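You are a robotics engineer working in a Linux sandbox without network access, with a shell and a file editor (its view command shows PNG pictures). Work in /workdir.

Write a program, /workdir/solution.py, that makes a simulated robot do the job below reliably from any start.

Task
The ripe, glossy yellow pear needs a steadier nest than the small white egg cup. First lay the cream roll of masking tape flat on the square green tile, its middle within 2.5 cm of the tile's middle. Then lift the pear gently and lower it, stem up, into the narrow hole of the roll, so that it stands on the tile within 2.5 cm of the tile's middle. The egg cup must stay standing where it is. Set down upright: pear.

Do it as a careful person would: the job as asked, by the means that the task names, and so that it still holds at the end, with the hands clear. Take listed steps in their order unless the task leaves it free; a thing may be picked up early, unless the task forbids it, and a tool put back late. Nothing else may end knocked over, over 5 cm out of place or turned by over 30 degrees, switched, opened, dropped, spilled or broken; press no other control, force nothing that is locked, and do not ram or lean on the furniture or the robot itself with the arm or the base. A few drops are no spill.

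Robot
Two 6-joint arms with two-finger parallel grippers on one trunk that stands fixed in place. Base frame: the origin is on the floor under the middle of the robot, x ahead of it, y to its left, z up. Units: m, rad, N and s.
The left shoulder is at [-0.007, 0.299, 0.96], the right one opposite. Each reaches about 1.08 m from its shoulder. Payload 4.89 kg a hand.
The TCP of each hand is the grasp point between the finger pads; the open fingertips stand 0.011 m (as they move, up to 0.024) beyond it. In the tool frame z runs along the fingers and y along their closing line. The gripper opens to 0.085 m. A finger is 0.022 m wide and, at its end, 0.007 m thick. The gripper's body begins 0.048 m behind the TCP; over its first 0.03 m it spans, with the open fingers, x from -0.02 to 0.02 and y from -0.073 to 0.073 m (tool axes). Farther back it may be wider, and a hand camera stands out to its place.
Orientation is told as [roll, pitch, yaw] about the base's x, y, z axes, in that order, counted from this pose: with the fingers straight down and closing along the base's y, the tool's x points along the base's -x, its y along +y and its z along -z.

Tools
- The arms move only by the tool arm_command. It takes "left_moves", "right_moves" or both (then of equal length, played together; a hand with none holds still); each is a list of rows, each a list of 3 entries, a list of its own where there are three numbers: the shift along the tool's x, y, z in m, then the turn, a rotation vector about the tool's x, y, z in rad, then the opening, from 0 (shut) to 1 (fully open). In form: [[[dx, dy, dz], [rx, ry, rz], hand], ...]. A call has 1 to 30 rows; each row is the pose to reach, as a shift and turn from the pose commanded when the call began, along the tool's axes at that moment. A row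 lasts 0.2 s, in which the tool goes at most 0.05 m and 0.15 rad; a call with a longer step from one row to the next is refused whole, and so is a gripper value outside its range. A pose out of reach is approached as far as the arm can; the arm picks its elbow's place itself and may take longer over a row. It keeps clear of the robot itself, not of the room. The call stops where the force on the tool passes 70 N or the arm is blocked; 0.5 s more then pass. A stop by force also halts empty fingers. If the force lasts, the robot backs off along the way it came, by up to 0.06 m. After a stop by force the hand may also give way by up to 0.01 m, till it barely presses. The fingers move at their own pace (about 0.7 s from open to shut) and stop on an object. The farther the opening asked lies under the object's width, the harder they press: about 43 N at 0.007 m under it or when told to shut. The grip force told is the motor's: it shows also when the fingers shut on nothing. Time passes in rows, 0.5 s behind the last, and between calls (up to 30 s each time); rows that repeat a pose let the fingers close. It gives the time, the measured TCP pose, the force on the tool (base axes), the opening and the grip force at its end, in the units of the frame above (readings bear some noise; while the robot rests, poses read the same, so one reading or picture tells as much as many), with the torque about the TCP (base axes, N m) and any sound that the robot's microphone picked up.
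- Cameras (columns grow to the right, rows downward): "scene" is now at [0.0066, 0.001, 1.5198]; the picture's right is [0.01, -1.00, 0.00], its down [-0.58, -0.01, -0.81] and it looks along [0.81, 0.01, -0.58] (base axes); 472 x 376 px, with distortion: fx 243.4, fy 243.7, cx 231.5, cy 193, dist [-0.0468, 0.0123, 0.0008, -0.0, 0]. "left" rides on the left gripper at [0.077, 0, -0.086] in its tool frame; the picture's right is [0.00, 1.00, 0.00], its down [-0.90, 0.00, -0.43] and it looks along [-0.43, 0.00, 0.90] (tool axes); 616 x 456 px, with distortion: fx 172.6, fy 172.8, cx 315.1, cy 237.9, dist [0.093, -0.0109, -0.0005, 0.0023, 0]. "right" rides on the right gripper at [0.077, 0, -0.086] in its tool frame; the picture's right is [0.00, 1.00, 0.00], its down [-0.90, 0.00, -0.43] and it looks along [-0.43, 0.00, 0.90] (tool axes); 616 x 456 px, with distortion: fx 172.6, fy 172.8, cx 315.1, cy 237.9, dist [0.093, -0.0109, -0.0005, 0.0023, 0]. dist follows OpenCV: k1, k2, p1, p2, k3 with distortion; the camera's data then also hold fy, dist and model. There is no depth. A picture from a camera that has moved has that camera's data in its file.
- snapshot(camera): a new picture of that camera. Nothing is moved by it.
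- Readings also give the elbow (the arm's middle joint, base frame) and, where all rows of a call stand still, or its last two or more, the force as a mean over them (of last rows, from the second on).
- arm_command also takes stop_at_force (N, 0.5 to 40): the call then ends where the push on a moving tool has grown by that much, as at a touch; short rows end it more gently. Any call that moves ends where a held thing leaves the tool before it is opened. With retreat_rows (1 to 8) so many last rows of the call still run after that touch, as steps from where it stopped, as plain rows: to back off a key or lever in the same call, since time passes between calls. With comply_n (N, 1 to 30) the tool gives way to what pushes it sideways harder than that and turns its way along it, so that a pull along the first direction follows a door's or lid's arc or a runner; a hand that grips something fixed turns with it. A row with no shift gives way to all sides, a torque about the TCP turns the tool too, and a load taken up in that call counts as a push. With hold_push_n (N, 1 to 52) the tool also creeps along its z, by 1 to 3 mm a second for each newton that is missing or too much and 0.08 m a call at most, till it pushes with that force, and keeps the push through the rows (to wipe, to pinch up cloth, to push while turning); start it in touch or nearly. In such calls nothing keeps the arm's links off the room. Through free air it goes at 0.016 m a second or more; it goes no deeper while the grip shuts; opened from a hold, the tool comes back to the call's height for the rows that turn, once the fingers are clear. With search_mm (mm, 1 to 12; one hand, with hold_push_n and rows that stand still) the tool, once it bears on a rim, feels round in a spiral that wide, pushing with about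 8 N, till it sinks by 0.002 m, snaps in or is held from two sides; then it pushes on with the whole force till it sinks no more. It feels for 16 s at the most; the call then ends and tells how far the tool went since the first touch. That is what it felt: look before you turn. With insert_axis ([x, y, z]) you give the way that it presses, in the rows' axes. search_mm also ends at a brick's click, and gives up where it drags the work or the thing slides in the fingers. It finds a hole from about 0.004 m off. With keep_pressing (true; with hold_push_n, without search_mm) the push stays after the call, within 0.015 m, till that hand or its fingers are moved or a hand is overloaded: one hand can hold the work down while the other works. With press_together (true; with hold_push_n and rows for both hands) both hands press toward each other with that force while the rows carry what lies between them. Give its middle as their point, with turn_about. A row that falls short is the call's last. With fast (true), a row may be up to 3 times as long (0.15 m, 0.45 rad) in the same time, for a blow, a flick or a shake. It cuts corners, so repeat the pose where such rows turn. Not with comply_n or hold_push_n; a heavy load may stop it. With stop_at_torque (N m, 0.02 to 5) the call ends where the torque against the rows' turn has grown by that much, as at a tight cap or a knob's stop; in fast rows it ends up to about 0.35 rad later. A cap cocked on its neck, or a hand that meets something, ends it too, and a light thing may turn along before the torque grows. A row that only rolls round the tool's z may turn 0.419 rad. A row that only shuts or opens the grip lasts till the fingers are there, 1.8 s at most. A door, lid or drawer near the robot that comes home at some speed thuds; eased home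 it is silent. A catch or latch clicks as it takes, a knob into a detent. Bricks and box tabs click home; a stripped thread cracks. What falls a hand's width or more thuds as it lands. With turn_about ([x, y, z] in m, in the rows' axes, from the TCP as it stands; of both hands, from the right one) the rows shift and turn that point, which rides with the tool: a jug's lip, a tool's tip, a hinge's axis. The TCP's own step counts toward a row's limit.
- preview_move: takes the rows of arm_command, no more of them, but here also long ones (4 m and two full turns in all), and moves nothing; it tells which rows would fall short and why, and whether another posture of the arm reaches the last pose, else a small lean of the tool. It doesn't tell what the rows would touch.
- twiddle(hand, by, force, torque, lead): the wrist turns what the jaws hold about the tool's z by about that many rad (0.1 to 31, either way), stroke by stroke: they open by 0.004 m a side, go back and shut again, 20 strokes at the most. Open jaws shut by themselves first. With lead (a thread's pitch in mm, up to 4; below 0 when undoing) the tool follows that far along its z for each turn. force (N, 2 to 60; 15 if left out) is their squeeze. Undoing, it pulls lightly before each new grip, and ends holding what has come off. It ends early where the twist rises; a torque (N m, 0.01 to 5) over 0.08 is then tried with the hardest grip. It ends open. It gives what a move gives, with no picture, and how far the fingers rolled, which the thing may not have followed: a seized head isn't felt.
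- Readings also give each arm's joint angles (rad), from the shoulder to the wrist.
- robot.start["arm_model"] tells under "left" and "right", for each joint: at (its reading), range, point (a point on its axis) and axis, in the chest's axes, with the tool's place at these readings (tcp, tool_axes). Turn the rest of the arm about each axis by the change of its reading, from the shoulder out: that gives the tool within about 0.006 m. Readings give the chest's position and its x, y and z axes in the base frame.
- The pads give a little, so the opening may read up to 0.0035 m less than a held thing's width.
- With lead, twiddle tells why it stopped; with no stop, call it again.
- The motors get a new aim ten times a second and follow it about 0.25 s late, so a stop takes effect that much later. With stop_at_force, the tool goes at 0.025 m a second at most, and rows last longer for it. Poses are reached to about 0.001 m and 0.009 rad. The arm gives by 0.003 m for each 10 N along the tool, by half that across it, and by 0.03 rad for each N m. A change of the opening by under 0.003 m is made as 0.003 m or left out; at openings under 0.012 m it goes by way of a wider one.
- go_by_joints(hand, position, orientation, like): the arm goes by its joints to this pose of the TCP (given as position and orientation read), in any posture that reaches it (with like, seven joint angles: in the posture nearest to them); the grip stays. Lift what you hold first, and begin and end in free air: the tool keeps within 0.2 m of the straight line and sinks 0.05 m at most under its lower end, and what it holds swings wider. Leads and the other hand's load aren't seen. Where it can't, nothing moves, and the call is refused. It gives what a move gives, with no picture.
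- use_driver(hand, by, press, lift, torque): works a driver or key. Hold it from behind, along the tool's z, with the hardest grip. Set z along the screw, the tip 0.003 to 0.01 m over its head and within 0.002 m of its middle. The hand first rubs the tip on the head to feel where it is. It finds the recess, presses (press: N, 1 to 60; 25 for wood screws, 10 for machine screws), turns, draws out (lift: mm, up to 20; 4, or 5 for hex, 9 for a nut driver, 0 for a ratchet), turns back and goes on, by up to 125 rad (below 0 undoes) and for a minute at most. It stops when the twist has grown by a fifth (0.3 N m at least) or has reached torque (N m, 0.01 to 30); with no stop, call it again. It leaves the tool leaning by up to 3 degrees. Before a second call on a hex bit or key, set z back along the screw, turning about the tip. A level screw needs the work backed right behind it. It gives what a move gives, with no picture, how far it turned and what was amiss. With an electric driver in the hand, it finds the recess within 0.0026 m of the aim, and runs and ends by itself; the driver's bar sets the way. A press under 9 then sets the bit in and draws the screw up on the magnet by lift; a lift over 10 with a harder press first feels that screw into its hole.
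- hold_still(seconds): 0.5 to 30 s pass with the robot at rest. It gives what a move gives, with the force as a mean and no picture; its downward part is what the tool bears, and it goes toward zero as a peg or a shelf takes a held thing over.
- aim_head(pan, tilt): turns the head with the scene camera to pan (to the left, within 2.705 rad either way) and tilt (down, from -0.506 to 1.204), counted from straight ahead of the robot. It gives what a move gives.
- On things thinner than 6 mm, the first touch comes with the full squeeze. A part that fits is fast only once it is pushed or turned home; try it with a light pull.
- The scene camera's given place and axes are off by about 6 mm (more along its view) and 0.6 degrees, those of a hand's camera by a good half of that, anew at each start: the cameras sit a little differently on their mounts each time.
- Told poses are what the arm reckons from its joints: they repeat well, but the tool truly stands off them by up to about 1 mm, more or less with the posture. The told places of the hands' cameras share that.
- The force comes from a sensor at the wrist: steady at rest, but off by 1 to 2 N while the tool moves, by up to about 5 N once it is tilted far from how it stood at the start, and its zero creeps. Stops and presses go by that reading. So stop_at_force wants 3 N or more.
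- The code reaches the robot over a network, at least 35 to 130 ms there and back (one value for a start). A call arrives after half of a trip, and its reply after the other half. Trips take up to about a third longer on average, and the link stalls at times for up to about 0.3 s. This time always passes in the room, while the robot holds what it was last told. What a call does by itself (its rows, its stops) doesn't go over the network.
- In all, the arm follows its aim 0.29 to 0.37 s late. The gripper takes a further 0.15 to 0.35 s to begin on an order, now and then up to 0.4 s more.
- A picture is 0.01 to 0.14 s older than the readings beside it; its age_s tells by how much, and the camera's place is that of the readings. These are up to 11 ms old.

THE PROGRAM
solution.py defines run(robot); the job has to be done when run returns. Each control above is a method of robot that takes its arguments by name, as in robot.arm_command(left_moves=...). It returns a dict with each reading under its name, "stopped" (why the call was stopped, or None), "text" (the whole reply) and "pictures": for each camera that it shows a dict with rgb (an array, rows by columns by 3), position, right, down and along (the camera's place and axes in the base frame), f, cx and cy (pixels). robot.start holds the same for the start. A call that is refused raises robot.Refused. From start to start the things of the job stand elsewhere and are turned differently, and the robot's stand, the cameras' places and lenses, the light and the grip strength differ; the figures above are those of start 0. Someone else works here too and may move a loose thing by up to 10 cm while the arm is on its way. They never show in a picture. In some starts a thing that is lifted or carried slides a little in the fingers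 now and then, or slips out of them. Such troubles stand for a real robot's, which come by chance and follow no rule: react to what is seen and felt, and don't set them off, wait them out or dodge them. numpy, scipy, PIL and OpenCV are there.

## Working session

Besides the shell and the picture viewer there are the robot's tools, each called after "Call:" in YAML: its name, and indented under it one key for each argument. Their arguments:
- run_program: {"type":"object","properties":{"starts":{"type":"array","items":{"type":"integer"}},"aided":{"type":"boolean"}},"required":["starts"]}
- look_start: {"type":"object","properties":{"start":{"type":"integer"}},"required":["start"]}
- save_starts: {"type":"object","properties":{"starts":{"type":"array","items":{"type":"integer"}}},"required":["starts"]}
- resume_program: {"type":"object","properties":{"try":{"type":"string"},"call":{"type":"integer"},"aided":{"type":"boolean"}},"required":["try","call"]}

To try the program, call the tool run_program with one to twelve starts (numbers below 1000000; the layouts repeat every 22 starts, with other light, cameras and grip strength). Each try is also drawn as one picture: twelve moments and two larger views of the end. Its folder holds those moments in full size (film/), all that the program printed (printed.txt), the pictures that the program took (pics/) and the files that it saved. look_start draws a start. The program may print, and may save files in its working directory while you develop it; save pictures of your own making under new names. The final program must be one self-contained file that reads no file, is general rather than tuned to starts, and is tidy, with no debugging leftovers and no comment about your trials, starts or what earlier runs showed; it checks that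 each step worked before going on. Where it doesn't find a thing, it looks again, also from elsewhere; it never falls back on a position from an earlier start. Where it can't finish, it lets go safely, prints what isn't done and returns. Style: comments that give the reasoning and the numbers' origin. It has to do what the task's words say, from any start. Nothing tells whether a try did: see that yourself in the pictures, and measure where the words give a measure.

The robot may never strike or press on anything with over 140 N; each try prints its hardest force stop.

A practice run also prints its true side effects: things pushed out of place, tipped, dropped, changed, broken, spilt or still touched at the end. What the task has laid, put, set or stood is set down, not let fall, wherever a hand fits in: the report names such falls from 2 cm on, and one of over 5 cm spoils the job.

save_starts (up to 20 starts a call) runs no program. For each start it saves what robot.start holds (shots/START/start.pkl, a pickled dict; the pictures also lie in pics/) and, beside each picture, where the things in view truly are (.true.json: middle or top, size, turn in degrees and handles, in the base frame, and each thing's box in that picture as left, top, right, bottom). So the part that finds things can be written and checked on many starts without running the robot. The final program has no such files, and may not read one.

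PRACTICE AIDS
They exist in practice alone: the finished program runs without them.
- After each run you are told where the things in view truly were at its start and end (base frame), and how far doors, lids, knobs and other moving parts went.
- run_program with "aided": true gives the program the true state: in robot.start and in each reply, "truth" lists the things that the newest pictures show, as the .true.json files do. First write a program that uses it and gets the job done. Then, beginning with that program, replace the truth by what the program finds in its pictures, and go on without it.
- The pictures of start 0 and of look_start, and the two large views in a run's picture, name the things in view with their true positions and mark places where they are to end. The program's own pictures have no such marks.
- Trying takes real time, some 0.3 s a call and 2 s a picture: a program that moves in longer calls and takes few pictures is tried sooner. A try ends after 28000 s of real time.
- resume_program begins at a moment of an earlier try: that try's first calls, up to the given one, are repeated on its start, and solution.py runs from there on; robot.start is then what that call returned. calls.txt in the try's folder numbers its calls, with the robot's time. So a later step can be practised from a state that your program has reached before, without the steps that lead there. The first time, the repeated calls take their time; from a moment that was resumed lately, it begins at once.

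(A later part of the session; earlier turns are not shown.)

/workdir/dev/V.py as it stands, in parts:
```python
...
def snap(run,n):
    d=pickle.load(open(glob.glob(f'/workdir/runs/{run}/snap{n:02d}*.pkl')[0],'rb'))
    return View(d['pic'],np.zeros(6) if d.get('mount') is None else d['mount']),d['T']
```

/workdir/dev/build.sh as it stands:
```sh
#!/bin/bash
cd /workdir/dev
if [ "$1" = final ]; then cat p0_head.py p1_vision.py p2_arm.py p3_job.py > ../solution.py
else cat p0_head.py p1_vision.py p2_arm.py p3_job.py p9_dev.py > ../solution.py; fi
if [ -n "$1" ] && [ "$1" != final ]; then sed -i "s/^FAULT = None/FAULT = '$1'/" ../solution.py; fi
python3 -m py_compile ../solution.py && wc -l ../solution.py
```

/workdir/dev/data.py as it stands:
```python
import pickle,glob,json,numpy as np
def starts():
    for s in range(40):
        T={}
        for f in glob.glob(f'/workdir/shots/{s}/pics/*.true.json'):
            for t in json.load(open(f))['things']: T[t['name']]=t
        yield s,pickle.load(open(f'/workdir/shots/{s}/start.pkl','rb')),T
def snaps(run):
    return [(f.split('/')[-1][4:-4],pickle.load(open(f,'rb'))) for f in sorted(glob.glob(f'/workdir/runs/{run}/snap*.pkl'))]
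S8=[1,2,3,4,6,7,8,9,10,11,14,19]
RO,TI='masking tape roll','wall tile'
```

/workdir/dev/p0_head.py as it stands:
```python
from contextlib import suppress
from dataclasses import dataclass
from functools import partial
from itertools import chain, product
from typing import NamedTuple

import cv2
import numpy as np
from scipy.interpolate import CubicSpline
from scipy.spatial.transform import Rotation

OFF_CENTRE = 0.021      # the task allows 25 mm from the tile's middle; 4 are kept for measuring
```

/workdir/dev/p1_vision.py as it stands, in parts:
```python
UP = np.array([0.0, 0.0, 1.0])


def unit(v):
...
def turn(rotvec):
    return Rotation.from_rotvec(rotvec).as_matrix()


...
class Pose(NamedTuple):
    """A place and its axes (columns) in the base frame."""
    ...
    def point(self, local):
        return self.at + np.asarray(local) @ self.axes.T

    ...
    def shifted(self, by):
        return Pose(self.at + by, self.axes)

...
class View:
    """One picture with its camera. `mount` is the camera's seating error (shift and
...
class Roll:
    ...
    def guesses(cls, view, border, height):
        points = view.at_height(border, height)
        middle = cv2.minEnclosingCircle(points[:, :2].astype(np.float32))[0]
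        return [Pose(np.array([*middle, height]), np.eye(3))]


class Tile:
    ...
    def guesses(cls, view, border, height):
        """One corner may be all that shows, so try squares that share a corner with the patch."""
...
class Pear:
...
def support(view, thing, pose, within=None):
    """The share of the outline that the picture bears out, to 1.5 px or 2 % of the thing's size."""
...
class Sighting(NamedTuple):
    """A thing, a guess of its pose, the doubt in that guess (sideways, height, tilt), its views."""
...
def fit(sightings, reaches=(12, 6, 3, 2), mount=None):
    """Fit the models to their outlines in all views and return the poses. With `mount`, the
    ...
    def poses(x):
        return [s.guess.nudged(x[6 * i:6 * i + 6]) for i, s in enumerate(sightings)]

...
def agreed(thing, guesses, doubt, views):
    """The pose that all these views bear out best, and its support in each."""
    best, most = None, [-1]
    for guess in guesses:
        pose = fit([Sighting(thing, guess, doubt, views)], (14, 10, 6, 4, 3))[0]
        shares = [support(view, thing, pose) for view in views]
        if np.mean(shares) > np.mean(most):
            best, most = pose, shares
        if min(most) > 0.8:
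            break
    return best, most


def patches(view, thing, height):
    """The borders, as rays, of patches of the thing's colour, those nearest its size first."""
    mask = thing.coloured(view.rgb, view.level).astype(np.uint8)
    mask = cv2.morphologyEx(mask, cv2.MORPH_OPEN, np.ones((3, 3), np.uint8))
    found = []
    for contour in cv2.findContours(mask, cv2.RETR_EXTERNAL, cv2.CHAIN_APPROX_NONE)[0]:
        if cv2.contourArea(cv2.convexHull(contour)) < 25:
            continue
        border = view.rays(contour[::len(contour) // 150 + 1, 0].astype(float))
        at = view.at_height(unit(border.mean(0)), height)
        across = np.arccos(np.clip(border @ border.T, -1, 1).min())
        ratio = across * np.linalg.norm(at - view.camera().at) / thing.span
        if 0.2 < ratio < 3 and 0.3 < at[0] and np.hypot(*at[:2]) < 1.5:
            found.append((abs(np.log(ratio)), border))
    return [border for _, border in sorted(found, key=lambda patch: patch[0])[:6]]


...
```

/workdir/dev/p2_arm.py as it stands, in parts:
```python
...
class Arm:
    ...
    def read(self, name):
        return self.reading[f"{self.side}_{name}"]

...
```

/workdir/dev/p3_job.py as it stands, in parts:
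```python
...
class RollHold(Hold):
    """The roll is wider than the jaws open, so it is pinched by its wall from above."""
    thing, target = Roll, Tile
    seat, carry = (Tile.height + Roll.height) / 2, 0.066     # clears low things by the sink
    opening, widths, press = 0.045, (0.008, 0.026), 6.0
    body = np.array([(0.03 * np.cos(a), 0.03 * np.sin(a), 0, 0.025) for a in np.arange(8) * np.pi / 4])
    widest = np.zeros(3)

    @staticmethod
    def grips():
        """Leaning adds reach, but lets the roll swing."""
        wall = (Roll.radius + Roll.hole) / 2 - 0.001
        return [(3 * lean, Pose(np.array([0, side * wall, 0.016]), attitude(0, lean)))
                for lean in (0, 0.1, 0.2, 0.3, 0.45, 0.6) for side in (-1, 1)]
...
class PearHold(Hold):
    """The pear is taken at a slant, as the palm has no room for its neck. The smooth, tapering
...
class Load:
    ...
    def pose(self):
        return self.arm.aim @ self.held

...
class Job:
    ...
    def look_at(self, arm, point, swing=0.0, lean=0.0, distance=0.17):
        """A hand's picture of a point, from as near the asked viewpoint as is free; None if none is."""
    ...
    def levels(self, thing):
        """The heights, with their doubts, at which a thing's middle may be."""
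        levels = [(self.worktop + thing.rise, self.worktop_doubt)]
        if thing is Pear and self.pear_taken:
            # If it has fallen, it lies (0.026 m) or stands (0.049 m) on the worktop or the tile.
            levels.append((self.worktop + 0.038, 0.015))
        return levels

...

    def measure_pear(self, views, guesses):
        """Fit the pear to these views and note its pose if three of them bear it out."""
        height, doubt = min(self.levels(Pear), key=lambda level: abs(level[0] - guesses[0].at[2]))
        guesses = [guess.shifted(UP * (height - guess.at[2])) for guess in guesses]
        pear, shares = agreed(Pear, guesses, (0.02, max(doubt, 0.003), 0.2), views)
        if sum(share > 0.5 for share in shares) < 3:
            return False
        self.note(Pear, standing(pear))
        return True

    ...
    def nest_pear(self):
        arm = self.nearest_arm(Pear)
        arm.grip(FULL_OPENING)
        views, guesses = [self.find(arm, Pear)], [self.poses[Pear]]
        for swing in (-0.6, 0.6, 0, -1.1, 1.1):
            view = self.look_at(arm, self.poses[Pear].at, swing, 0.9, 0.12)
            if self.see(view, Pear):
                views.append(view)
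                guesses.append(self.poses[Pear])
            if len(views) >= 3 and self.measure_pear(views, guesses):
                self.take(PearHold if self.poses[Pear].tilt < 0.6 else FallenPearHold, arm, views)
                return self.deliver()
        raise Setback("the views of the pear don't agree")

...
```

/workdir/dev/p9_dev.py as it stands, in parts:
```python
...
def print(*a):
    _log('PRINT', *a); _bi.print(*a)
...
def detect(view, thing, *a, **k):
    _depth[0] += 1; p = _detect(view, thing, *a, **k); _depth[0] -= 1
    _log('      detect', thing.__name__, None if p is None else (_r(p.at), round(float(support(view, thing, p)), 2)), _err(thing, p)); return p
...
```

```bash
cd /workdir/dev; python3 - <<'E'
s=open('p3_job.py').read()
s=s.replace('''        height, doubt = min(self.levels(Pear), key=lambda level: abs(level[0] - guesses[0].at[2]))
''','''        seen_at = np.median([guess.at[2] for guess in guesses])
        height, doubt = min(self.levels(Pear), key=lambda level: abs(level[0] - seen_at))
''')
s=s.replace('''            view = self.look_at(arm, self.poses[Pear].at, swing, 0.9, 0.12)
''','''            # A standing pear shows its outline from the side, a fallen one from above.
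            fallen = self.poses[Pear].at[2] < self.worktop + 0.07
            view = self.look_at(arm, self.poses[Pear].at, swing, 0.1 if fallen else 0.9, 0.12)
''')
open('p3_job.py','w').write(s)
E
./build.sh drop
```

```text
1283 ../solution.py
```

Call:
run_program:
  starts: [51,54,55,56,57,58]
  aided: true

```text
start 51: the program ran to its end; ended at 595 s after 294 calls; force stops 0; side effects: pear was dropped, not set down; pear was let fall 5 cm into its place; picture: runs/028_start51/film.png
truly, at the start (base frame, m): masking tape roll middle [0.646, 0.325, 0.947], turned 0.0 degrees; wall tile middle [0.694, -0.019, 0.924], turned 169.0 degrees; pear middle [0.95, -0.299, 1.028], turned 129.0 degrees; egg cup middle [0.946, -0.295, 0.951], turned 129.0 degrees; steel scourer middle [0.734, 0.22, 0.942]
truly, at the end (base frame, m): masking tape roll middle [0.692, -0.018, 0.953], turned -45.0 degrees; wall tile middle [0.693, -0.018, 0.924], turned 169.0 degrees; pear middle [0.985, -0.211, 0.943], turned 148.0 degrees; egg cup middle [0.946, -0.301, 0.951], turned 131.0 degrees
truly, parts that move: tap spout turns from -45 (shut) to 50 (open) degrees: 0 at the start, 0 to 0 on the way, 0 at the end; tap lever turns from 0 (shut) to 28 (open) degrees: -0 at the start, -0 to -0 on the way, -0 at the end; upper sink drawer slides from 0 (shut) to 380 (open) mm: 0 at the start, 0 to 0 on the way, 0 at the end
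Setback: fault.
Setback: the roll is no longer where it was.
Setback: the right arm fell short (no reach).
Setback: the right arm fell short (no reach).
Setback: the pear met something above the roll.
Setback: the right arm has no clear way.
Setback: the right arm has no clear way.
Setback: the right arm has no clear way.
Setback: the right arm has no clear way.
Setback: the right arm has no clear way.
Not done: the pear isn't in the roll.

start 54: the program ran to its end; ended at 606 s after 302 calls; force stops 0; side effects: none; picture: runs/028_start54/film.png
truly, at the start (base frame, m): masking tape roll middle [0.596, 0.325, 0.947], turned 0.0 degrees; wall tile middle [0.653, -0.171, 0.924], turned -175.0 degrees; pear middle [0.946, -0.071, 1.028], turned -150.0 degrees; egg cup middle [0.942, -0.073, 0.951], turned -151.0 degrees; steel scourer middle [0.684, 0.22, 0.942]
truly, at the end (base frame, m): masking tape roll middle [0.65, -0.174, 0.953], turned 12.0 degrees; wall tile middle [0.652, -0.172, 0.924], turned -174.0 degrees; pear middle [0.882, -0.042, 0.948], turned 90.0 degrees; egg cup middle [0.942, -0.073, 0.951], turned -150.0 degrees
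truly, parts that move: tap spout turns from -45 (shut) to 50 (open) degrees: 0 at the start, 0 to 0 on the way, 0 at the end; tap lever turns from 0 (shut) to 28 (open) degrees: -0 at the start, -0 to -0 on the way, -0 at the end; upper sink drawer slides from 0 (shut) to 380 (open) mm: 0 at the start, 0 to 0 on the way, 0 at the end
Setback: fault.
Setback: the roll has left the tile's middle.
Setback: the roll has left the tile's middle.
Setback: no hand can bring the pear to the roll.
Setback: no hand can bring the pear to the roll.
Setback: no hand can bring the pear to the roll.
Setback: no hand can bring the pear to the roll.
Setback: no hand can bring the pear to the roll.
Setback: no hand can bring the pear to the roll.
Not done: the pear isn't in the roll.

start 55: the program ran to its end; ended at 418 s after 228 calls; force stops 0; side effects: egg cup was pushed out of place; pear was dropped, not set down; pear was let fall 10 cm into its place; picture: runs/028_start55/film.png
truly, at the start (base frame, m): masking tape roll middle [0.696, 0.275, 0.947], turned 0.0 degrees; wall tile middle [0.821, -0.098, 0.924], turned -10.0 degrees; pear middle [0.902, -0.203, 1.028], turned 178.0 degrees; egg cup middle [0.897, -0.203, 0.951], turned 178.0 degrees; steel scourer middle [0.784, 0.17, 0.942]
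truly, at the end (base frame, m): masking tape roll middle [0.818, -0.097, 0.953], turned -5.0 degrees; wall tile middle [0.82, -0.097, 0.924], turned -10.0 degrees; pear middle [0.922, -0.214, 0.945], turned -92.0 degrees; egg cup middle [0.942, -0.257, 0.951], turned 138.0 degrees
truly, parts that move: tap spout turns from -45 (shut) to 50 (open) degrees: 0 at the start, 0 to 0 on the way, 0 at the end; tap lever turns from 0 (shut) to 28 (open) degrees: -0 at the start, -0 to -0 on the way, -0 at the end; upper sink drawer slides from 0 (shut) to 380 (open) mm: 0 at the start, 0 to 0 on the way, 0 at the end
Setback: fault.
Setback: no hand can bring the pear to the roll.
Setback: no hand can bring the pear to the roll.
Setback: no hand can bring the pear to the roll.
Setback: no hand can bring the pear to the roll.
Setback: no hand can bring the pear to the roll.
Setback: no hand can bring the pear to the roll.
Setback: no hand can bring the pear to the roll.
Setback: no hand can bring the pear to the roll.
Setback: no hand can bring the pear to the roll.
Setback: no hand can bring the pear to the roll.
Not done: the pear isn't in the roll.

start 56: the program ran to its end; ended at 316 s after 148 calls; force stops 0; side effects: none; picture: runs/028_start56/film.png
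truly, at the start (base frame, m): masking tape roll middle [0.646, 0.325, 0.947], turned 0.0 degrees; wall tile middle [0.688, -0.181, 0.924], turned -45.0 degrees; pear middle [0.75, -0.376, 1.028], turned 39.0 degrees; egg cup middle [0.754, -0.372, 0.951], turned 39.0 degrees
truly, at the end (base frame, m): masking tape roll middle [0.675, -0.17, 0.953], turned -13.0 degrees; wall tile middle [0.688, -0.181, 0.924], turned -44.0 degrees; pear middle [0.673, -0.168, 0.977], turned -180.0 degrees; egg cup middle [0.754, -0.376, 0.951], turned 45.0 degrees
truly, parts that move: tap spout turns from -45 (shut) to 50 (open) degrees: 0 at the start, 0 to 0 on the way, 0 at the end; tap lever turns from 0 (shut) to 28 (open) degrees: -0 at the start, -0 to -0 on the way, -0 at the end; upper sink drawer slides from 0 (shut) to 380 (open) mm: 0 at the start, 0 to 0 on the way, 0 at the end
Setback: fault.
Setback: the pear is no longer where it was.
Done: the pear stands in the roll on the tile.

start 57: the program ran to its end; ended at 218 s after 111 calls; force stops 0; side effects: none; picture: runs/028_start57/film.png
truly, at the start (base frame, m): masking tape roll middle [0.646, 0.275, 0.947], turned 0.0 degrees; wall tile middle [0.755, -0.156, 0.924], turned 177.0 degrees; pear middle [0.879, -0.413, 1.028], turned -32.0 degrees; egg cup middle [0.883, -0.416, 0.951], turned -33.0 degrees
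truly, at the end (base frame, m): masking tape roll middle [0.753, -0.157, 0.953], turned 28.0 degrees; wall tile middle [0.755, -0.156, 0.924], turned 177.0 degrees; pear middle [0.755, -0.156, 0.977], turned -22.0 degrees; egg cup middle [0.883, -0.416, 0.951], turned -33.0 degrees
truly, parts that move: tap spout turns from -45 (shut) to 50 (open) degrees: 0 at the start, 0 to 0 on the way, 0 at the end; tap lever turns from 0 (shut) to 28 (open) degrees: -0 at the start, -0 to -0 on the way, -0 at the end; upper sink drawer slides from 0 (shut) to 380 (open) mm: 0 at the start, 0 to 0 on the way, 0 at the end; kettle lid turns from 0 (shut) to 82 (open) degrees: -0 at the start, -0 to -0 on the way, -0 at the end
Setback: fault.
Done: the pear stands in the roll on the tile.

start 58: the program ran to its end; ended at 293 s after 144 calls; force stops 0; side effects: pear was let fall 2 cm into its place; picture: runs/028_start58/film.png
truly, at the start (base frame, m): masking tape roll middle [0.596, 0.275, 0.947], turned 0.0 degrees; wall tile middle [0.669, -0.199, 0.924], turned 66.0 degrees; pear middle [0.668, -0.31, 1.028], turned -72.0 degrees; egg cup middle [0.669, -0.315, 0.951], turned -73.0 degrees; steel scourer middle [0.684, 0.17, 0.942]
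truly, at the end (base frame, m): masking tape roll middle [0.668, -0.2, 0.953], turned 6.0 degrees; wall tile middle [0.669, -0.198, 0.924], turned 66.0 degrees; pear middle [0.667, -0.203, 0.977], turned 108.0 degrees; egg cup middle [0.668, -0.321, 0.951], turned -68.0 degrees
truly, parts that move: tap spout turns from -45 (shut) to 50 (open) degrees: 0 at the start, 0 to 0 on the way, 0 at the end; tap lever turns from 0 (shut) to 28 (open) degrees: -0 at the start, -0 to -0 on the way, -0 at the end; upper sink drawer slides from 0 (shut) to 380 (open) mm: 0 at the start, 0 to 0 on the way, 0 at the end
Setback: fault.
Done: the pear stands in the roll on the tile.
```

```bash
cd /workdir/runs; for s in 54 51; do echo == $s; grep -n "FAULT" -A260 028_start$s/log.txt | grep "truth\|PRINT\|<take\|deliver\|free_hand\|fit Pear\|detect Roll" | grep -v "measure_nest\|move<go<line" | cut -c1-200 | head -44; done
```

```text
== 54
88-58 t118 R grip<bad_deliver<nest_pear n1 [0.824, -0.111, 1.05] [-0.11, -0.61, 0.27] F [1.0, 1.2, 1.1] w 0.0799 0.1 
89-59 t119 R grip<bad_deliver<nest_pear n1 [0.824, -0.111, 1.049] [-0.11, -0.61, 0.27] F [0.8, 1.1, 1.0] w 0.0533 0.1 
90-PRINT Setback: fault.
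91-60 t121 R grip<tighten<gripped<free_hand n1 [0.824, -0.111, 1.05] [-0.11, -0.61, 0.27] F [0.9, 1.1, 0.9] w 0.05 0.0 
92-61 t122 R grip<tighten<gripped<free_hand n1 [0.824, -0.111, 1.049] [-0.11, -0.61, 0.27] F [0.8, 1.2, 1.1] w 0.0474 0.0 
93-62 t123 R release<let_go<free_hand n1 [0.824, -0.111, 1.054] [-0.11, -0.61, 0.27] F [1.1, 0.8, 0.5] w 0.0474 0.0 
94-63 t125 R grip<release<let_go<free_hand n1 [0.823, -0.111, 1.054] [-0.11, -0.61, 0.27] F [1.1, 0.7, 0.6] w 0.0792 0.0 
95-64 t127 R let_go<free_hand n8 [0.78, -0.114, 1.116] [-0.11, -0.61, 0.27] F [0.8, 1.3, 1.2] w 0.0792 0.0 
99-      truth pear [0.879, -0.053, 0.948] 107
103-      detect Roll ([0.652, -0.17, 0.954], 0.99) err [-0.7, -0.8, 1.4] tilt 2:0
126-      fit Pear [0.857, -0.068, 0.967] [0.95, 0.7, 0.77] err [-21.6, -15.4, 19.2] tilt 36:107
127-      fit Pear [0.864, -0.056, 0.97] [0.57, 0.85, 0.5] err [-15.0, -2.6, 22.4] tilt 34:107
128-      fit Pear [0.866, -0.066, 0.972] [0.55, 0.62, 0.86] err [-13.3, -12.5, 24.2] tilt 3:107
129-83 t163 R grip<take<nest_pear n1 [0.87, -0.049, 1.096] [-0.0, -0.3, 0.87] F [0.4, 0.3, -0.3] w 0.0851 0.0 
132-86 snap27 right look<line_up<take<nest_pear
133-      fit Pear [0.857, -0.068, 0.965] [0.48] err [-22.0, -15.4, 17.0] tilt 44:107
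134-      fit Pear [0.857, -0.069, 0.967] [0.92, 0.7, 0.79, 0.26] err [-21.7, -16.4, 19.3] tilt 38:107
135-87 t174 R move<take<nest_pear n2 [0.809, -0.028, 1.012] [0.75, -0.61, -1.68] F [-0.1, 1.8, 2.3] w 0.0851 0.0 
136-88 t179 R feel<take<nest_pear n19 [0.856, -0.065, 0.967] [0.75, -0.61, -1.68] F [-0.3, 1.7, 2.5] w 0.0851 0.1 
137-89 snap28 right look<take<nest_pear
138-      fit Pear [0.865, -0.072, 0.964] [0.44] err [-13.7, -19.1, 16.4] tilt 34:107
139-90 t180 R grip<squeeze<take<nest_pear n1 [0.856, -0.065, 0.966] [0.75, -0.61, -1.68] F [-0.5, 1.9, 2.4] w 0.074 0.0 
140-91 t182 R grip<squeeze<take<nest_pear n1 [0.856, -0.065, 0.967] [0.76, -0.61, -1.69] F [-0.9, 0.3, 4.8] w 0.0622 16.1 
141-92 t184 R move<take<nest_pear n4 [0.856, -0.066, 0.971] [0.75, -0.61, -1.68] F [-0.5, 1.8, 0.2] w 0.0607 11.6 
142-93 t187 R move<take<nest_pear n12 [0.856, -0.065, 1.049] [0.75, -0.61, -1.68] F [-0.3, 1.7, -0.1] w 0.0607 12.1 
143-94 snap29 right look<look<deliver<bad_deliver
144-      truth pear [0.881, -0.055, 1.027] 110
145-95 t193 R move<go<hover<deliver n26 [0.649, -0.17, 1.05] [0.01, -0.75, 0.19] F [1.6, 3.2, 2.7] w 0.0603 10.3 
146-96 snap30 right look<look<deliver<bad_deliver
147-      truth masking tape roll [0.624, -0.204, 0.953] 2
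148-      truth pear [0.644, -0.159, 1.016] 134
149-      detect Roll ([0.625, -0.204, 0.953], 0.71) err [0.8, -0.1, 0.2] tilt 2:2
150-PRINT Setback: the roll has left the tile's middle.
151-97 t194 R move<free_hand n1 [0.649, -0.17, 1.049] [0.01, -0.74, 0.19] F [1.5, 3.0, 2.7] w 0.0603 11.0 
152-98 t200 R move<go<free_hand n26 [0.856, -0.065, 1.049] [0.75, -0.61, -1.68] F [-0.7, 1.3, 0.3] w 0.0603 10.5 
153-99 t207 R feel<lower<free_hand n30 [0.856, -0.065, 1.004] [0.75, -0.61, -1.68] F [-0.3, 1.5, 0.8] w 0.0603 10.5 
154-100 t213 R feel<lower<free_hand n30 [0.856, -0.065, 0.971] [0.75, -0.61, -1.68] F [-0.4, 1.7, 2.3] w 0.0599 9.8 stopped in row 26 (right hand): the force on the tool changed by as much as was aske
158-104 t217 R release<let_go<lower<free_hand n1 [0.856, -0.065, 0.976] [0.75, -0.61, -1.68] F [-0.8, 1.4, 1.3] w 0.0659 0.7 
160-106 t221 R let_go<lower<free_hand n8 [0.809, -0.028, 1.021] [0.75, -0.61, -1.68] F [0.0, 1.3, 1.8] w 0.0792 0.0 
163-      truth masking tape roll [0.622, -0.206, 0.952] 8
164-      truth pear [0.879, -0.046, 0.948] 107
165-      detect Roll ([0.622, -0.208, 0.952], 1.0) err [-0.1, -2.3, 0.4] tilt 2:8
185-      detect Roll ([0.621, -0.208, 0.95], 1.0) err [-1.2, -1.8, -1.8] tilt 7:8
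186-120 t253 L grip<take<lay_roll n1 [0.631, -0.213, 1.128] [0.0, -0.2, -0.68] F [-0.9, 0.3, 0.9] w 0.0451 0.1 
== 51
89-57 t114 R grip<bad_deliver<nest_pear n1 [0.85, -0.196, 1.048] [0.1, -0.63, -0.07] F [-0.3, -0.3, 1.9] w 0.0799 0.0 
90-58 t116 R grip<bad_deliver<nest_pear n1 [0.85, -0.196, 1.048] [0.1, -0.63, -0.07] F [-0.5, -0.3, 1.8] w 0.0573 0.1 
91-PRINT Setback: fault.
92-59 t117 R grip<tighten<gripped<free_hand n1 [0.85, -0.196, 1.048] [0.1, -0.63, -0.07] F [-0.2, -0.5, 1.6] w 0.0532 0.0 
93-60 t119 R grip<tighten<gripped<free_hand n1 [0.85, -0.196, 1.048] [0.1, -0.63, -0.07] F [-0.4, -0.5, 1.8] w 0.05 0.1 
94-61 t121 R grip<tighten<gripped<free_hand n1 [0.85, -0.196, 1.048] [0.1, -0.63, -0.07] F [-0.1, -0.5, 1.9] w 0.0472 0.1 
95-62 t122 R release<let_go<free_hand n1 [0.85, -0.196, 1.053] [0.1, -0.63, -0.07] F [0.1, 0.5, 1.5] w 0.0472 0.0 
96-63 t123 R grip<release<let_go<free_hand n1 [0.85, -0.196, 1.053] [0.1, -0.63, -0.07] F [0.1, 0.5, 1.3] w 0.0792 0.1 
97-64 t125 R let_go<free_hand n8 [0.806, -0.2, 1.114] [0.1, -0.63, -0.07] F [0.3, 0.0, 1.2] w 0.0792 0.1 
101-      truth pear [0.92, -0.248, 0.948] 107
105-      detect Roll ([0.694, -0.018, 0.953], 1.0) err [-0.3, 0.3, 0.1] tilt 2:0
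128-      fit Pear [0.894, -0.234, 0.966] [0.96, 0.8, 0.64] err [-25.5, 13.9, 17.5] tilt 45:107
129-      fit Pear [0.895, -0.234, 0.965] [0.95, 0.86, 0.65] err [-25.5, 14.1, 17.3] tilt 46:107
130-      fit Pear [0.894, -0.238, 0.968] [0.97, 0.77, 0.75] err [-25.7, 10.4, 19.9] tilt 37:107
131-83 t164 R grip<take<nest_pear n1 [0.899, -0.231, 1.095] [-0.0, -0.3, 0.66] F [1.0, 1.1, 0.2] w 0.0853 0.0 
133-85 snap27 right look<line_up<take<nest_pear
134-      fit Pear [0.895, -0.238, 0.963] [0.54] err [-24.8, 9.9, 15.3] tilt 45:107
135-      fit Pear [0.894, -0.237, 0.967] [0.94, 0.79, 0.69, 0.32] err [-25.6, 11.2, 19.1] tilt 39:107
136-86 t170 R move<take<nest_pear n2 [0.859, -0.285, 1.016] [-0.7, -0.51, 1.93] F [2.1, 0.2, 1.2] w 0.0853 0.0 
137-87 t174 R feel<take<nest_pear n19 [0.893, -0.242, 0.967] [-0.7, -0.51, 1.93] F [2.2, 0.5, 2.2] w 0.0853 0.2 
138-88 snap28 right look<take<nest_pear
139-      fit Pear [0.896, -0.235, 0.965] [0.41] err [-23.9, 12.7, 17.3] tilt 35:107
140-89 t176 R grip<squeeze<take<nest_pear n1 [0.893, -0.242, 0.967] [-0.7, -0.51, 1.93] F [2.2, 0.6, 2.3] w 0.0741 0.1 
141-90 t178 R grip<squeeze<take<nest_pear n1 [0.893, -0.242, 0.968] [-0.7, -0.51, 1.93] F [2.0, 1.2, 5.6] w 0.0612 14.0 
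142-91 t180 R grip<tighten<squeeze<take n1 [0.893, -0.242, 0.968] [-0.7, -0.51, 1.93] F [1.9, 1.4, 5.2] w 0.0601 19.8 
143-92 t182 R move<take<nest_pear n4 [0.893, -0.242, 0.971] [-0.7, -0.51, 1.92] F [2.1, -0.2, -0.5] w 0.0603 20.6 
144-93 t185 R move<take<nest_pear n12 [0.894, -0.242, 1.048] [-0.7, -0.51, 1.92] F [2.0, 0.2, -0.3] w 0.0601 19.4 
145-94 snap29 right look<look<deliver<bad_deliver
146-      truth pear [0.92, -0.246, 1.026] 106
147-      truth egg cup [0.946, -0.298, 0.951] 0
148-95 t190 R move<go<hover<deliver n22 [0.69, -0.02, 1.048] [-0.01, -0.75, 0.41] F [2.2, -1.5, 3.2] w 0.0601 19.7 
149-96 snap30 right look<look<deliver<bad_deliver
150-      truth masking tape roll [0.677, 0.013, 0.953] 0
151-      truth pear [0.693, -0.029, 1.016] 138
152-      detect Roll None 
153-PRINT Setback: the roll is no longer where it was.
154-97 t191 R move<free_hand n1 [0.69, -0.02, 1.048] [-0.0, -0.74, 0.41] F [2.0, -1.1, 3.6] w 0.0601 19.5 
155-98 t196 R move<go<free_hand n22 [0.894, -0.242, 1.048] [-0.7, -0.51, 1.93] F [1.7, 0.5, 0.8] w 0.0601 19.9 
156-99 t203 R feel<lower<free_hand n30 [0.894, -0.242, 1.002] [-0.7, -0.51, 1.93] F [1.9, 0.6, -0.2] w 0.0601 19.7 
157-100 t209 R feel<lower<free_hand n30 [0.894, -0.241, 0.969] [-0.7, -0.52, 1.93] F [2.6, 0.1, 2.1] w 0.0601 19.5 stopped in row 26 (right hand): the force on the tool changed by as much as was asked
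162-105 t215 R release<let_go<lower<free_hand n1 [0.893, -0.242, 0.974] [-0.69, -0.52, 1.93] F [1.4, 0.3, 1.3] w 0.0668 0.0 
164-107 t219 R let_go<lower<free_hand n8 [0.858, -0.285, 1.024] [-0.7, -0.52, 1.93] F [2.2, 1.0, 1.6] w 0.0797 0.0 
167-      truth pear [0.92, -0.248, 0.948] 107
168-      detect Roll ([0.676, 0.012, 0.953], 0.98) err [-0.6, -1.1, 0.3] tilt 4:0
```

```bash
cd /workdir/dev; cat > t31.py <<'E'
from V import *
import re,time
def sets(runs):
    for d in sorted(sum((glob.glob(f'/workdir/runs/{r}_start*') for r in runs),[])):
        fs=sorted(glob.glob(d+'/snap*.pkl'),key=lambda f:int(re.search(r'snap(\d+)',f).group(1))); n=0
        for i,f in enumerate(fs[:-2]):
            if f.endswith('find.pkl') and fs[i+1].endswith('nest_pear.pkl'):
                ds=[pickle.load(open(g,'rb')) for g in fs[i:i+3]]; t=ds[-1]['T'].get('pear')
                if t and t['centre'][2]<0.99 and n<2:
                    n+=1; yield d.split('/')[-1],[View(x['pic'],x['mount']) for x in ds],t
if __name__=='__main__':
  for name,views,t in sets(['027','028']):
    g=[detect(v,Pear,0.958,0.015) for v in views]; g=[x for x in g if x]
    belly=np.median([x.point(UP*Pear.belly) for x in g],axis=0); belly[2]=0.92+Pear.radius
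    ax=[turn(UP*y)@turn([0,1.93,0]) for y in np.arange(8)*np.pi/4]+[np.eye(3)]
    out=[]; t0=time.time()
    for a in ax:
        p,sh=agreed(Pear,[Pose(belly-a@(UP*Pear.belly),a)],(0.02,0.003,0.2),views); out.append((np.mean(sh),p,sh))
    out.sort(key=lambda o:-o[0])
    print(name,t['tilt'],round(time.time()-t0,1),[(round(o[0],2),round(np.degrees(o[1].tilt)),round(np.linalg.norm(o[1].at-t['centre'])*1000)) for o in out[:5]],np.round(out[0][2],2).tolist())
E
python3 t31.py | sed 's/np.float64//g'
```

```text
027_start48 111 0.3 [((0.88), 112, 1), ((0.85), 109, 2), ((0.74), 127, 5), ((0.68), 113, 32), ((0.58), 121, 16)] [0.9, 0.74, 1.0]
027_start49 107 0.3 [((0.9), 111, 1), ((0.79), 113, 1), ((0.7), 103, 24), ((0.62), 103, 27), ((0.62), 40, 29)] [1.0, 0.93, 0.77]
027_start49 107 0.3 [((0.84), 111, 1), ((0.82), 112, 1), ((0.64), 106, 25), ((0.53), 39, 30), ((0.51), 108, 29)] [0.85, 0.84, 0.84]
027_start50 107 0.3 [((0.96), 111, 1), ((0.96), 111, 1), ((0.76), 103, 26), ((0.71), 105, 27), ((0.68), 103, 5)] [1.0, 1.0, 0.88]
027_start50 107 0.3 [((0.9), 112, 1), ((0.89), 112, 1), ((0.67), 97, 26), ((0.6), 106, 29), ((0.54), 108, 6)] [0.92, 0.84, 0.94]
027_start51 107 0.3 [((0.91), 114, 5), ((0.88), 105, 6), ((0.78), 71, 32), ((0.72), 37, 33), ((0.72), 110, 13)] [1.0, 1.0, 0.73]
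027_start51 107 0.4 [((0.96), 106, 6), ((0.91), 114, 4), ((0.75), 69, 33), ((0.71), 40, 33), ((0.7), 111, 16)] [1.0, 0.99, 0.88]
027_start52 111 0.3 [((0.86), 100, 5), ((0.83), 100, 5), ((0.81), 99, 15), ((0.73), 113, 22), ((0.69), 30, 29)] [0.91, 0.96, 0.71]
027_start53 0 0.3 [((0.92), 7, 2), ((0.56), 111, 32), ((0.55), 79, 25), ((0.48), 103, 29), ((0.46), 137, 33)] [1.0, 0.9, 0.85]
028_start51 107 0.3 [((0.96), 110, 2), ((0.88), 119, 6), ((0.76), 123, 19), ((0.71), 7, 31), ((0.7), 133, 14)] [1.0, 0.98, 0.91]
028_start51 107 0.3 [((0.94), 111, 2), ((0.83), 119, 5), ((0.7), 124, 21), ((0.68), 9, 32), ((0.62), 126, 26)] [0.99, 0.96, 0.87]
028_start54 107 0.3 [((0.95), 111, 1), ((0.75), 115, 2), ((0.68), 3, 31), ((0.66), 122, 8), ((0.61), 122, 23)] [0.94, 0.97, 0.95]
028_start54 107 0.3 [((0.94), 111, 0), ((0.74), 115, 2), ((0.73), 122, 9), ((0.68), 124, 21), ((0.61), 146, 18)] [1.0, 0.92, 0.89]
028_start55 112 0.3 [((0.86), 108, 3), ((0.82), 117, 12), ((0.7), 76, 33), ((0.68), 121, 10), ((0.66), 120, 17)] [1.0, 0.91, 0.67]
028_start55 112 0.3 [((0.82), 108, 3), ((0.65), 114, 13), ((0.63), 123, 8), ((0.6), 75, 33), ((0.57), 134, 25)] [1.0, 0.77, 0.69]
028_start56 107 0.3 [((0.97), 109, 1), ((0.97), 109, 1), ((0.79), 134, 25), ((0.76), 129, 27), ((0.76), 123, 4)] [0.91, 1.0, 1.0]
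028_start56 107 0.3 [((0.97), 110, 1), ((0.81), 106, 2), ((0.75), 120, 3), ((0.64), 127, 28), ((0.55), 123, 20)] [0.96, 1.0, 0.94]
028_start57 0 0.3 [((0.96), 1, 2), ((0.91), 139, 33), ((0.82), 133, 33), ((0.79), 135, 33), ((0.71), 138, 32)] [1.0, 0.93, 0.94]
028_start58 104 0.3 [((0.84), 109, 1), ((0.83), 109, 1), ((0.69), 124, 30), ((0.58), 123, 30), ((0.55), 127, 28)] [0.82, 0.85, 0.84]
```

```bash
cd /workdir/dev; python3 - <<'E'
s=open('p3_job.py').read()
a=s.index("    def measure_pear(self"); b=s.index("        if sum(share > 0.5 for share in shares) < 3:")
s=s[:a]+'''    def fallen(self, pear):
        """Whether a pear at this pose is too low to be in the egg cup."""
        return pear.at[2] < self.worktop + 0.07

    def measure_pear(self, views, guesses):
        """Fit the pear to these views and note its pose if three of them bear it out."""
        if 2 * sum(map(self.fallen, guesses)) > len(guesses):
            # It then stands on its base, or lies on belly and neck (1.93 rad), pointing any way.
            belly = np.median([guess.point(PearHold.widest) for guess in guesses], axis=0)
            belly[2] = self.worktop + Pear.radius
            rests = [np.eye(3)] + [turn(UP * yaw) @ turn([0, 1.93, 0]) for yaw in EIGHTHS]
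            guesses = [Pose(belly - axes @ PearHold.widest, axes) for axes in rests]
        else:
            guesses = [pose.shifted(UP * (self.worktop + Pear.rise - pose.at[2])) for pose in guesses]
        pear, shares = agreed(Pear, guesses, (0.02, max(self.worktop_doubt, 0.003), 0.2), views)
'''+s[b:]
s=s.replace('''            fallen = self.poses[Pear].at[2] < self.worktop + 0.07
            view = self.look_at(arm, self.poses[Pear].at, swing, 0.1 if fallen else 0.9, 0.12)
''','''            lean = 0.1 if self.fallen(self.poses[Pear]) else 0.9
            view = self.look_at(arm, self.poses[Pear].at, swing, lean, 0.12)
''')
s=s.replace("for a in np.arange(8) * np.pi / 4]","for a in EIGHTHS]")
open('p3_job.py','w').write(s)
s=open('p1_vision.py').read()
a=s.index("    best, most = None, [-1]"); b=s.index("def patches(")
s=s[:a]+'''    poses = [fit([Sighting(thing, guess, doubt, views)], (14, 10, 6, 4, 3))[0] for guess in guesses]
    return max(((pose, [support(view, thing, pose) for view in views]) for pose in poses),
               key=lambda result: sum(result[1]))


'''+s[b:]
open('p1_vision.py','w').write(s)
s=open('p0_head.py').read()
s=s.replace("UP = np.array([0.0, 0.0, 1.0])\n","UP = np.array([0.0, 0.0, 1.0])\nEIGHTHS = np.arange(8) * np.pi / 4\n")
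open('p0_head.py','w').write(s)
E
cat p0_head.py | tail -5; head -8 p1_vision.py; grep -n "^UP\|EIGHTHS" p?_*.py | grep -v _v[12]
```

```text
import numpy as np
from scipy.interpolate import CubicSpline
from scipy.spatial.transform import Rotation

OFF_CENTRE = 0.021      # the task allows 25 mm from the tile's middle; 4 are kept for measuring
UP = np.array([0.0, 0.0, 1.0])


def unit(v):
    return v / np.linalg.norm(v, axis=-1, keepdims=True)


def turn(rotvec):
p1_vision.py:1:UP = np.array([0.0, 0.0, 1.0])
p2_arm.py:9:UPPER_ARM, FOREARM, STRETCH = 0.425, 0.392, 0.808
p3_job.py:29:    body = np.array([(0.03 * np.cos(a), 0.03 * np.sin(a), 0, 0.025) for a in EIGHTHS])
p3_job.py:365:            rests = [np.eye(3)] + [turn(UP * yaw) @ turn([0, 1.93, 0]) for yaw in EIGHTHS]
p3_job.py:378:        leans = [(0, 0, 0)] + [(0.5 * np.cos(a), 0.5 * np.sin(a), 0) for a in EIGHTHS]
```

```bash
cd /workdir/dev; sed -i '1s/.*/UP = np.array([0.0, 0.0, 1.0])\nEIGHTHS = np.arange(8) * np.pi \/ 4/' p1_vision.py; head -4 p1_vision.py; ./build.sh drop
```

```text
UP = np.array([0.0, 0.0, 1.0])
EIGHTHS = np.arange(8) * np.pi / 4


1287 ../solution.py
```

Call:
run_program:
  starts: [51,54,59,60,61,62]
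  aided: true

```text
start 51: the program ran to its end; ended at 444 s after 228 calls; force stops 0; side effects: pear was dropped, not set down; picture: runs/029_start51/film.png
truly, at the start (base frame, m): masking tape roll middle [0.646, 0.325, 0.947], turned 0.0 degrees; wall tile middle [0.694, -0.019, 0.924], turned 169.0 degrees; pear middle [0.95, -0.299, 1.028], turned 129.0 degrees; egg cup middle [0.946, -0.295, 0.951], turned 129.0 degrees; steel scourer middle [0.734, 0.22, 0.942]
truly, at the end (base frame, m): masking tape roll middle [0.693, -0.018, 0.953], turned -27.0 degrees; wall tile middle [0.694, -0.019, 0.924], turned 169.0 degrees; pear middle [0.914, -0.269, 0.946], turned -73.0 degrees; egg cup middle [0.948, -0.304, 0.951], turned 138.0 degrees
truly, parts that move: tap spout turns from -45 (shut) to 50 (open) degrees: 0 at the start, 0 to 0 on the way, 0 at the end; tap lever turns from 0 (shut) to 28 (open) degrees: -0 at the start, -0 to -0 on the way, -0 at the end; upper sink drawer slides from 0 (shut) to 380 (open) mm: 0 at the start, 0 to 0 on the way, 0 at the end
Setback: fault.
Setback: no hand can bring the pear to the roll.
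Setback: no hand can bring the pear to the roll.
Setback: no hand can bring the pear to the roll.
Setback: no hand can bring the pear to the roll.
Setback: no hand can bring the pear to the roll.
Setback: no hand can bring the pear to the roll.
Setback: no hand can bring the pear to the roll.
Setback: no hand can bring the pear to the roll.
Setback: no hand can bring the pear to the roll.
Setback: no hand can bring the pear to the roll.
Not done: the pear isn't in the roll.

start 54: the program ran to its end; ended at 154 s after 80 calls; force stops 0; side effects: none; picture: runs/029_start54/film.png
truly, at the start (base frame, m): masking tape roll middle [0.596, 0.325, 0.947], turned 0.0 degrees; wall tile middle [0.653, -0.171, 0.924], turned -175.0 degrees; pear middle [0.946, -0.071, 1.028], turned -150.0 degrees; egg cup middle [0.942, -0.073, 0.951], turned -151.0 degrees; steel scourer middle [0.684, 0.22, 0.942]
truly, at the end (base frame, m): masking tape roll middle [0.653, -0.169, 0.953], turned -57.0 degrees; wall tile middle [0.653, -0.171, 0.924], turned -175.0 degrees; pear middle [0.862, -0.039, 0.948], turned 110.0 degrees; egg cup middle [0.942, -0.074, 0.951], turned -151.0 degrees; dish brush middle [0.823, 0.165, 0.894], turned -9.0 degrees; tap spout middle [1.0, 0.258, 1.115], turned to 0.0 degrees (shut -45.0, open 50.0); steel scourer middle [0.684, 0.22, 0.942]; tap lever middle [1.049, 0.245, 1.174], turned to -0.0 degrees (shut 0.0, open 28.0)
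truly, parts that move: tap spout turns from -45 (shut) to 50 (open) degrees: 0 at the start, 0 to 0 on the way, 0 at the end; tap lever turns from 0 (shut) to 28 (open) degrees: -0 at the start, -0 to -0 on the way, -0 at the end; upper sink drawer slides from 0 (shut) to 380 (open) mm: 0 at the start, 0 to 0 on the way, 0 at the end
Setback: fault.
Setback: the right arm has no clear way.
Setback: the right arm has no clear way.
Setback: the right arm has no clear way.
Setback: the right arm has no clear way.
Setback: the right arm has no clear way.
Setback: the right arm has no clear way.
Setback: the right arm has no clear way.
Setback: the right arm has no clear way.
Setback: the right arm has no clear way.
Setback: the right arm has no clear way.
Not done: the roll isn't on the tile, and the pear isn't in it.

start 59: the program ran to its end; ended at 441 s after 228 calls; force stops 0; side effects: pear was dropped, not set down; pear was let fall 10 cm into its place; picture: runs/029_start59/film.png
truly, at the start (base frame, m): masking tape roll middle [0.596, 0.275, 0.947], turned 0.0 degrees; wall tile middle [0.609, -0.211, 0.924], turned 64.0 degrees; pear middle [0.751, -0.366, 1.028], turned -35.0 degrees; egg cup middle [0.755, -0.369, 0.951], turned -36.0 degrees; steel scourer middle [0.684, 0.17, 0.942]
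truly, at the end (base frame, m): masking tape roll middle [0.608, -0.207, 0.953], turned -63.0 degrees; wall tile middle [0.609, -0.211, 0.924], turned 64.0 degrees; pear middle [0.686, -0.359, 0.946], turned 32.0 degrees; egg cup middle [0.755, -0.368, 0.951], turned -36.0 degrees
truly, parts that move: tap spout turns from -45 (shut) to 50 (open) degrees: 0 at the start, 0 to 0 on the way, 0 at the end; tap lever turns from 0 (shut) to 28 (open) degrees: -0 at the start, -0 to -0 on the way, -0 at the end; upper sink drawer slides from 0 (shut) to 380 (open) mm: 0 at the start, 0 to 0 on the way, 0 at the end
Setback: fault.
Setback: no hand can bring the pear to the roll.
Setback: no hand can bring the pear to the roll.
Setback: no hand can bring the pear to the roll.
Setback: no hand can bring the pear to the roll.
Setback: no hand can bring the pear to the roll.
Setback: no hand can bring the pear to the roll.
Setback: no hand can bring the pear to the roll.
Setback: no hand can bring the pear to the roll.
Setback: no hand can bring the pear to the roll.
Setback: no hand can bring the pear to the roll.
Not done: the pear isn't in the roll.

start 60: the program ran to its end; ended at 349 s after 164 calls; force stops 0; side effects: none; picture: runs/029_start60/film.png
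truly, at the start (base frame, m): masking tape roll middle [0.696, 0.325, 0.947], turned 0.0 degrees; wall tile middle [0.827, -0.112, 0.924], turned -111.0 degrees; pear middle [0.751, -0.407, 1.028], turned 152.0 degrees; egg cup middle [0.747, -0.404, 0.951], turned 151.0 degrees
truly, at the end (base frame, m): masking tape roll middle [0.826, -0.111, 0.953], turned -8.0 degrees; wall tile middle [0.827, -0.112, 0.924], turned -111.0 degrees; pear middle [0.825, -0.113, 0.977], turned -42.0 degrees; egg cup middle [0.746, -0.405, 0.951], turned 151.0 degrees
truly, parts that move: tap spout turns from -45 (shut) to 50 (open) degrees: 0 at the start, 0 to 0 on the way, 0 at the end; tap lever turns from 0 (shut) to 28 (open) degrees: -0 at the start, -0 to -0 on the way, -0 at the end; upper sink drawer slides from 0 (shut) to 380 (open) mm: 0 at the start, 0 to 0 on the way, 0 at the end
Setback: fault.
Setback: the right arm fell short (no reach).
Done: the pear stands in the roll on the tile.

start 61: the program ran to its end; ended at 508 s after 203 calls; force stops 0; side effects: pear was dropped, not set down; pear was let fall 9 cm into its place; picture: runs/029_start61/film.png
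truly, at the start (base frame, m): masking tape roll middle [0.646, 0.275, 0.947], turned 0.0 degrees; wall tile middle [0.72, -0.088, 0.924], turned 98.0 degrees; pear middle [0.934, -0.308, 1.028], turned -120.0 degrees; egg cup middle [0.931, -0.313, 0.951], turned -121.0 degrees
truly, at the end (base frame, m): masking tape roll middle [0.716, -0.083, 0.953], turned -38.0 degrees; wall tile middle [0.72, -0.088, 0.924], turned 98.0 degrees; pear middle [0.796, -0.092, 0.948], turned 142.0 degrees; egg cup middle [0.932, -0.313, 0.951], turned -121.0 degrees
truly, parts that move: tap spout turns from -45 (shut) to 50 (open) degrees: 0 at the start, 0 to 0 on the way, 0 at the end; tap lever turns from 0 (shut) to 28 (open) degrees: -0 at the start, -0 to -0 on the way, -0 at the end; upper sink drawer slides from 0 (shut) to 380 (open) mm: 0 at the start, 0 to 0 on the way, 0 at the end
Setback: fault.
Setback: the pear doesn't show in the roll.
Setback: the pear doesn't show in the roll.
Setback: the pear doesn't show in the roll.
Setback: the pear doesn't show in the roll.
Setback: the pear doesn't show in the roll.
Setback: the pear doesn't show in the roll.
Not done: the pear isn't upright in the roll.

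start 62: the program ran to its end; ended at 173 s after 86 calls; force stops 0; side effects: pear was dropped, not set down; pear was let fall 9 cm into its place; picture: runs/029_start62/film.png
truly, at the start (base frame, m): masking tape roll middle [0.596, 0.325, 0.947], turned 0.0 degrees; wall tile middle [0.71, -0.09, 0.924], turned 28.0 degrees; pear middle [1.028, -0.356, 1.028], turned -166.0 degrees; egg cup middle [1.023, -0.357, 0.951], turned -167.0 degrees
truly, at the end (base frame, m): masking tape roll middle [0.709, -0.089, 0.953], turned -34.0 degrees; wall tile middle [0.71, -0.09, 0.924], turned 28.0 degrees; pear middle [0.885, -0.155, 0.947], turned -173.0 degrees; egg cup middle [1.024, -0.355, 0.951], turned -166.0 degrees; safety glasses middle [0.85, -0.501, 0.937], turned 0.0 degrees; dish brush middle [0.823, 0.165, 0.894], turned -9.0 degrees
truly, parts that move: tap spout turns from -45 (shut) to 50 (open) degrees: 0 at the start, 0 to 0 on the way, 0 at the end; tap lever turns from 0 (shut) to 28 (open) degrees: -0 at the start, -0 to -0 on the way, -0 at the end; upper sink drawer slides from 0 (shut) to 380 (open) mm: 0 at the start, 0 to 0 on the way, 0 at the end; kettle lid turns from 0 (shut) to 82 (open) degrees: -0 at the start, -0 to -0 on the way, -0 at the end
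Setback: fault.
Setback: the right arm has no clear way.
Setback: the right arm has no clear way.
Setback: the right arm has no clear way.
Setback: the right arm has no clear way.
Setback: the right arm has no clear way.
Setback: the right arm has no clear way.
Setback: the right arm has no clear way.
Setback: the right arm has no clear way.
Setback: the right arm has no clear way.
Setback: the right arm has no clear way.
Not done: the roll isn't on the tile, and the pear isn't in it.
```

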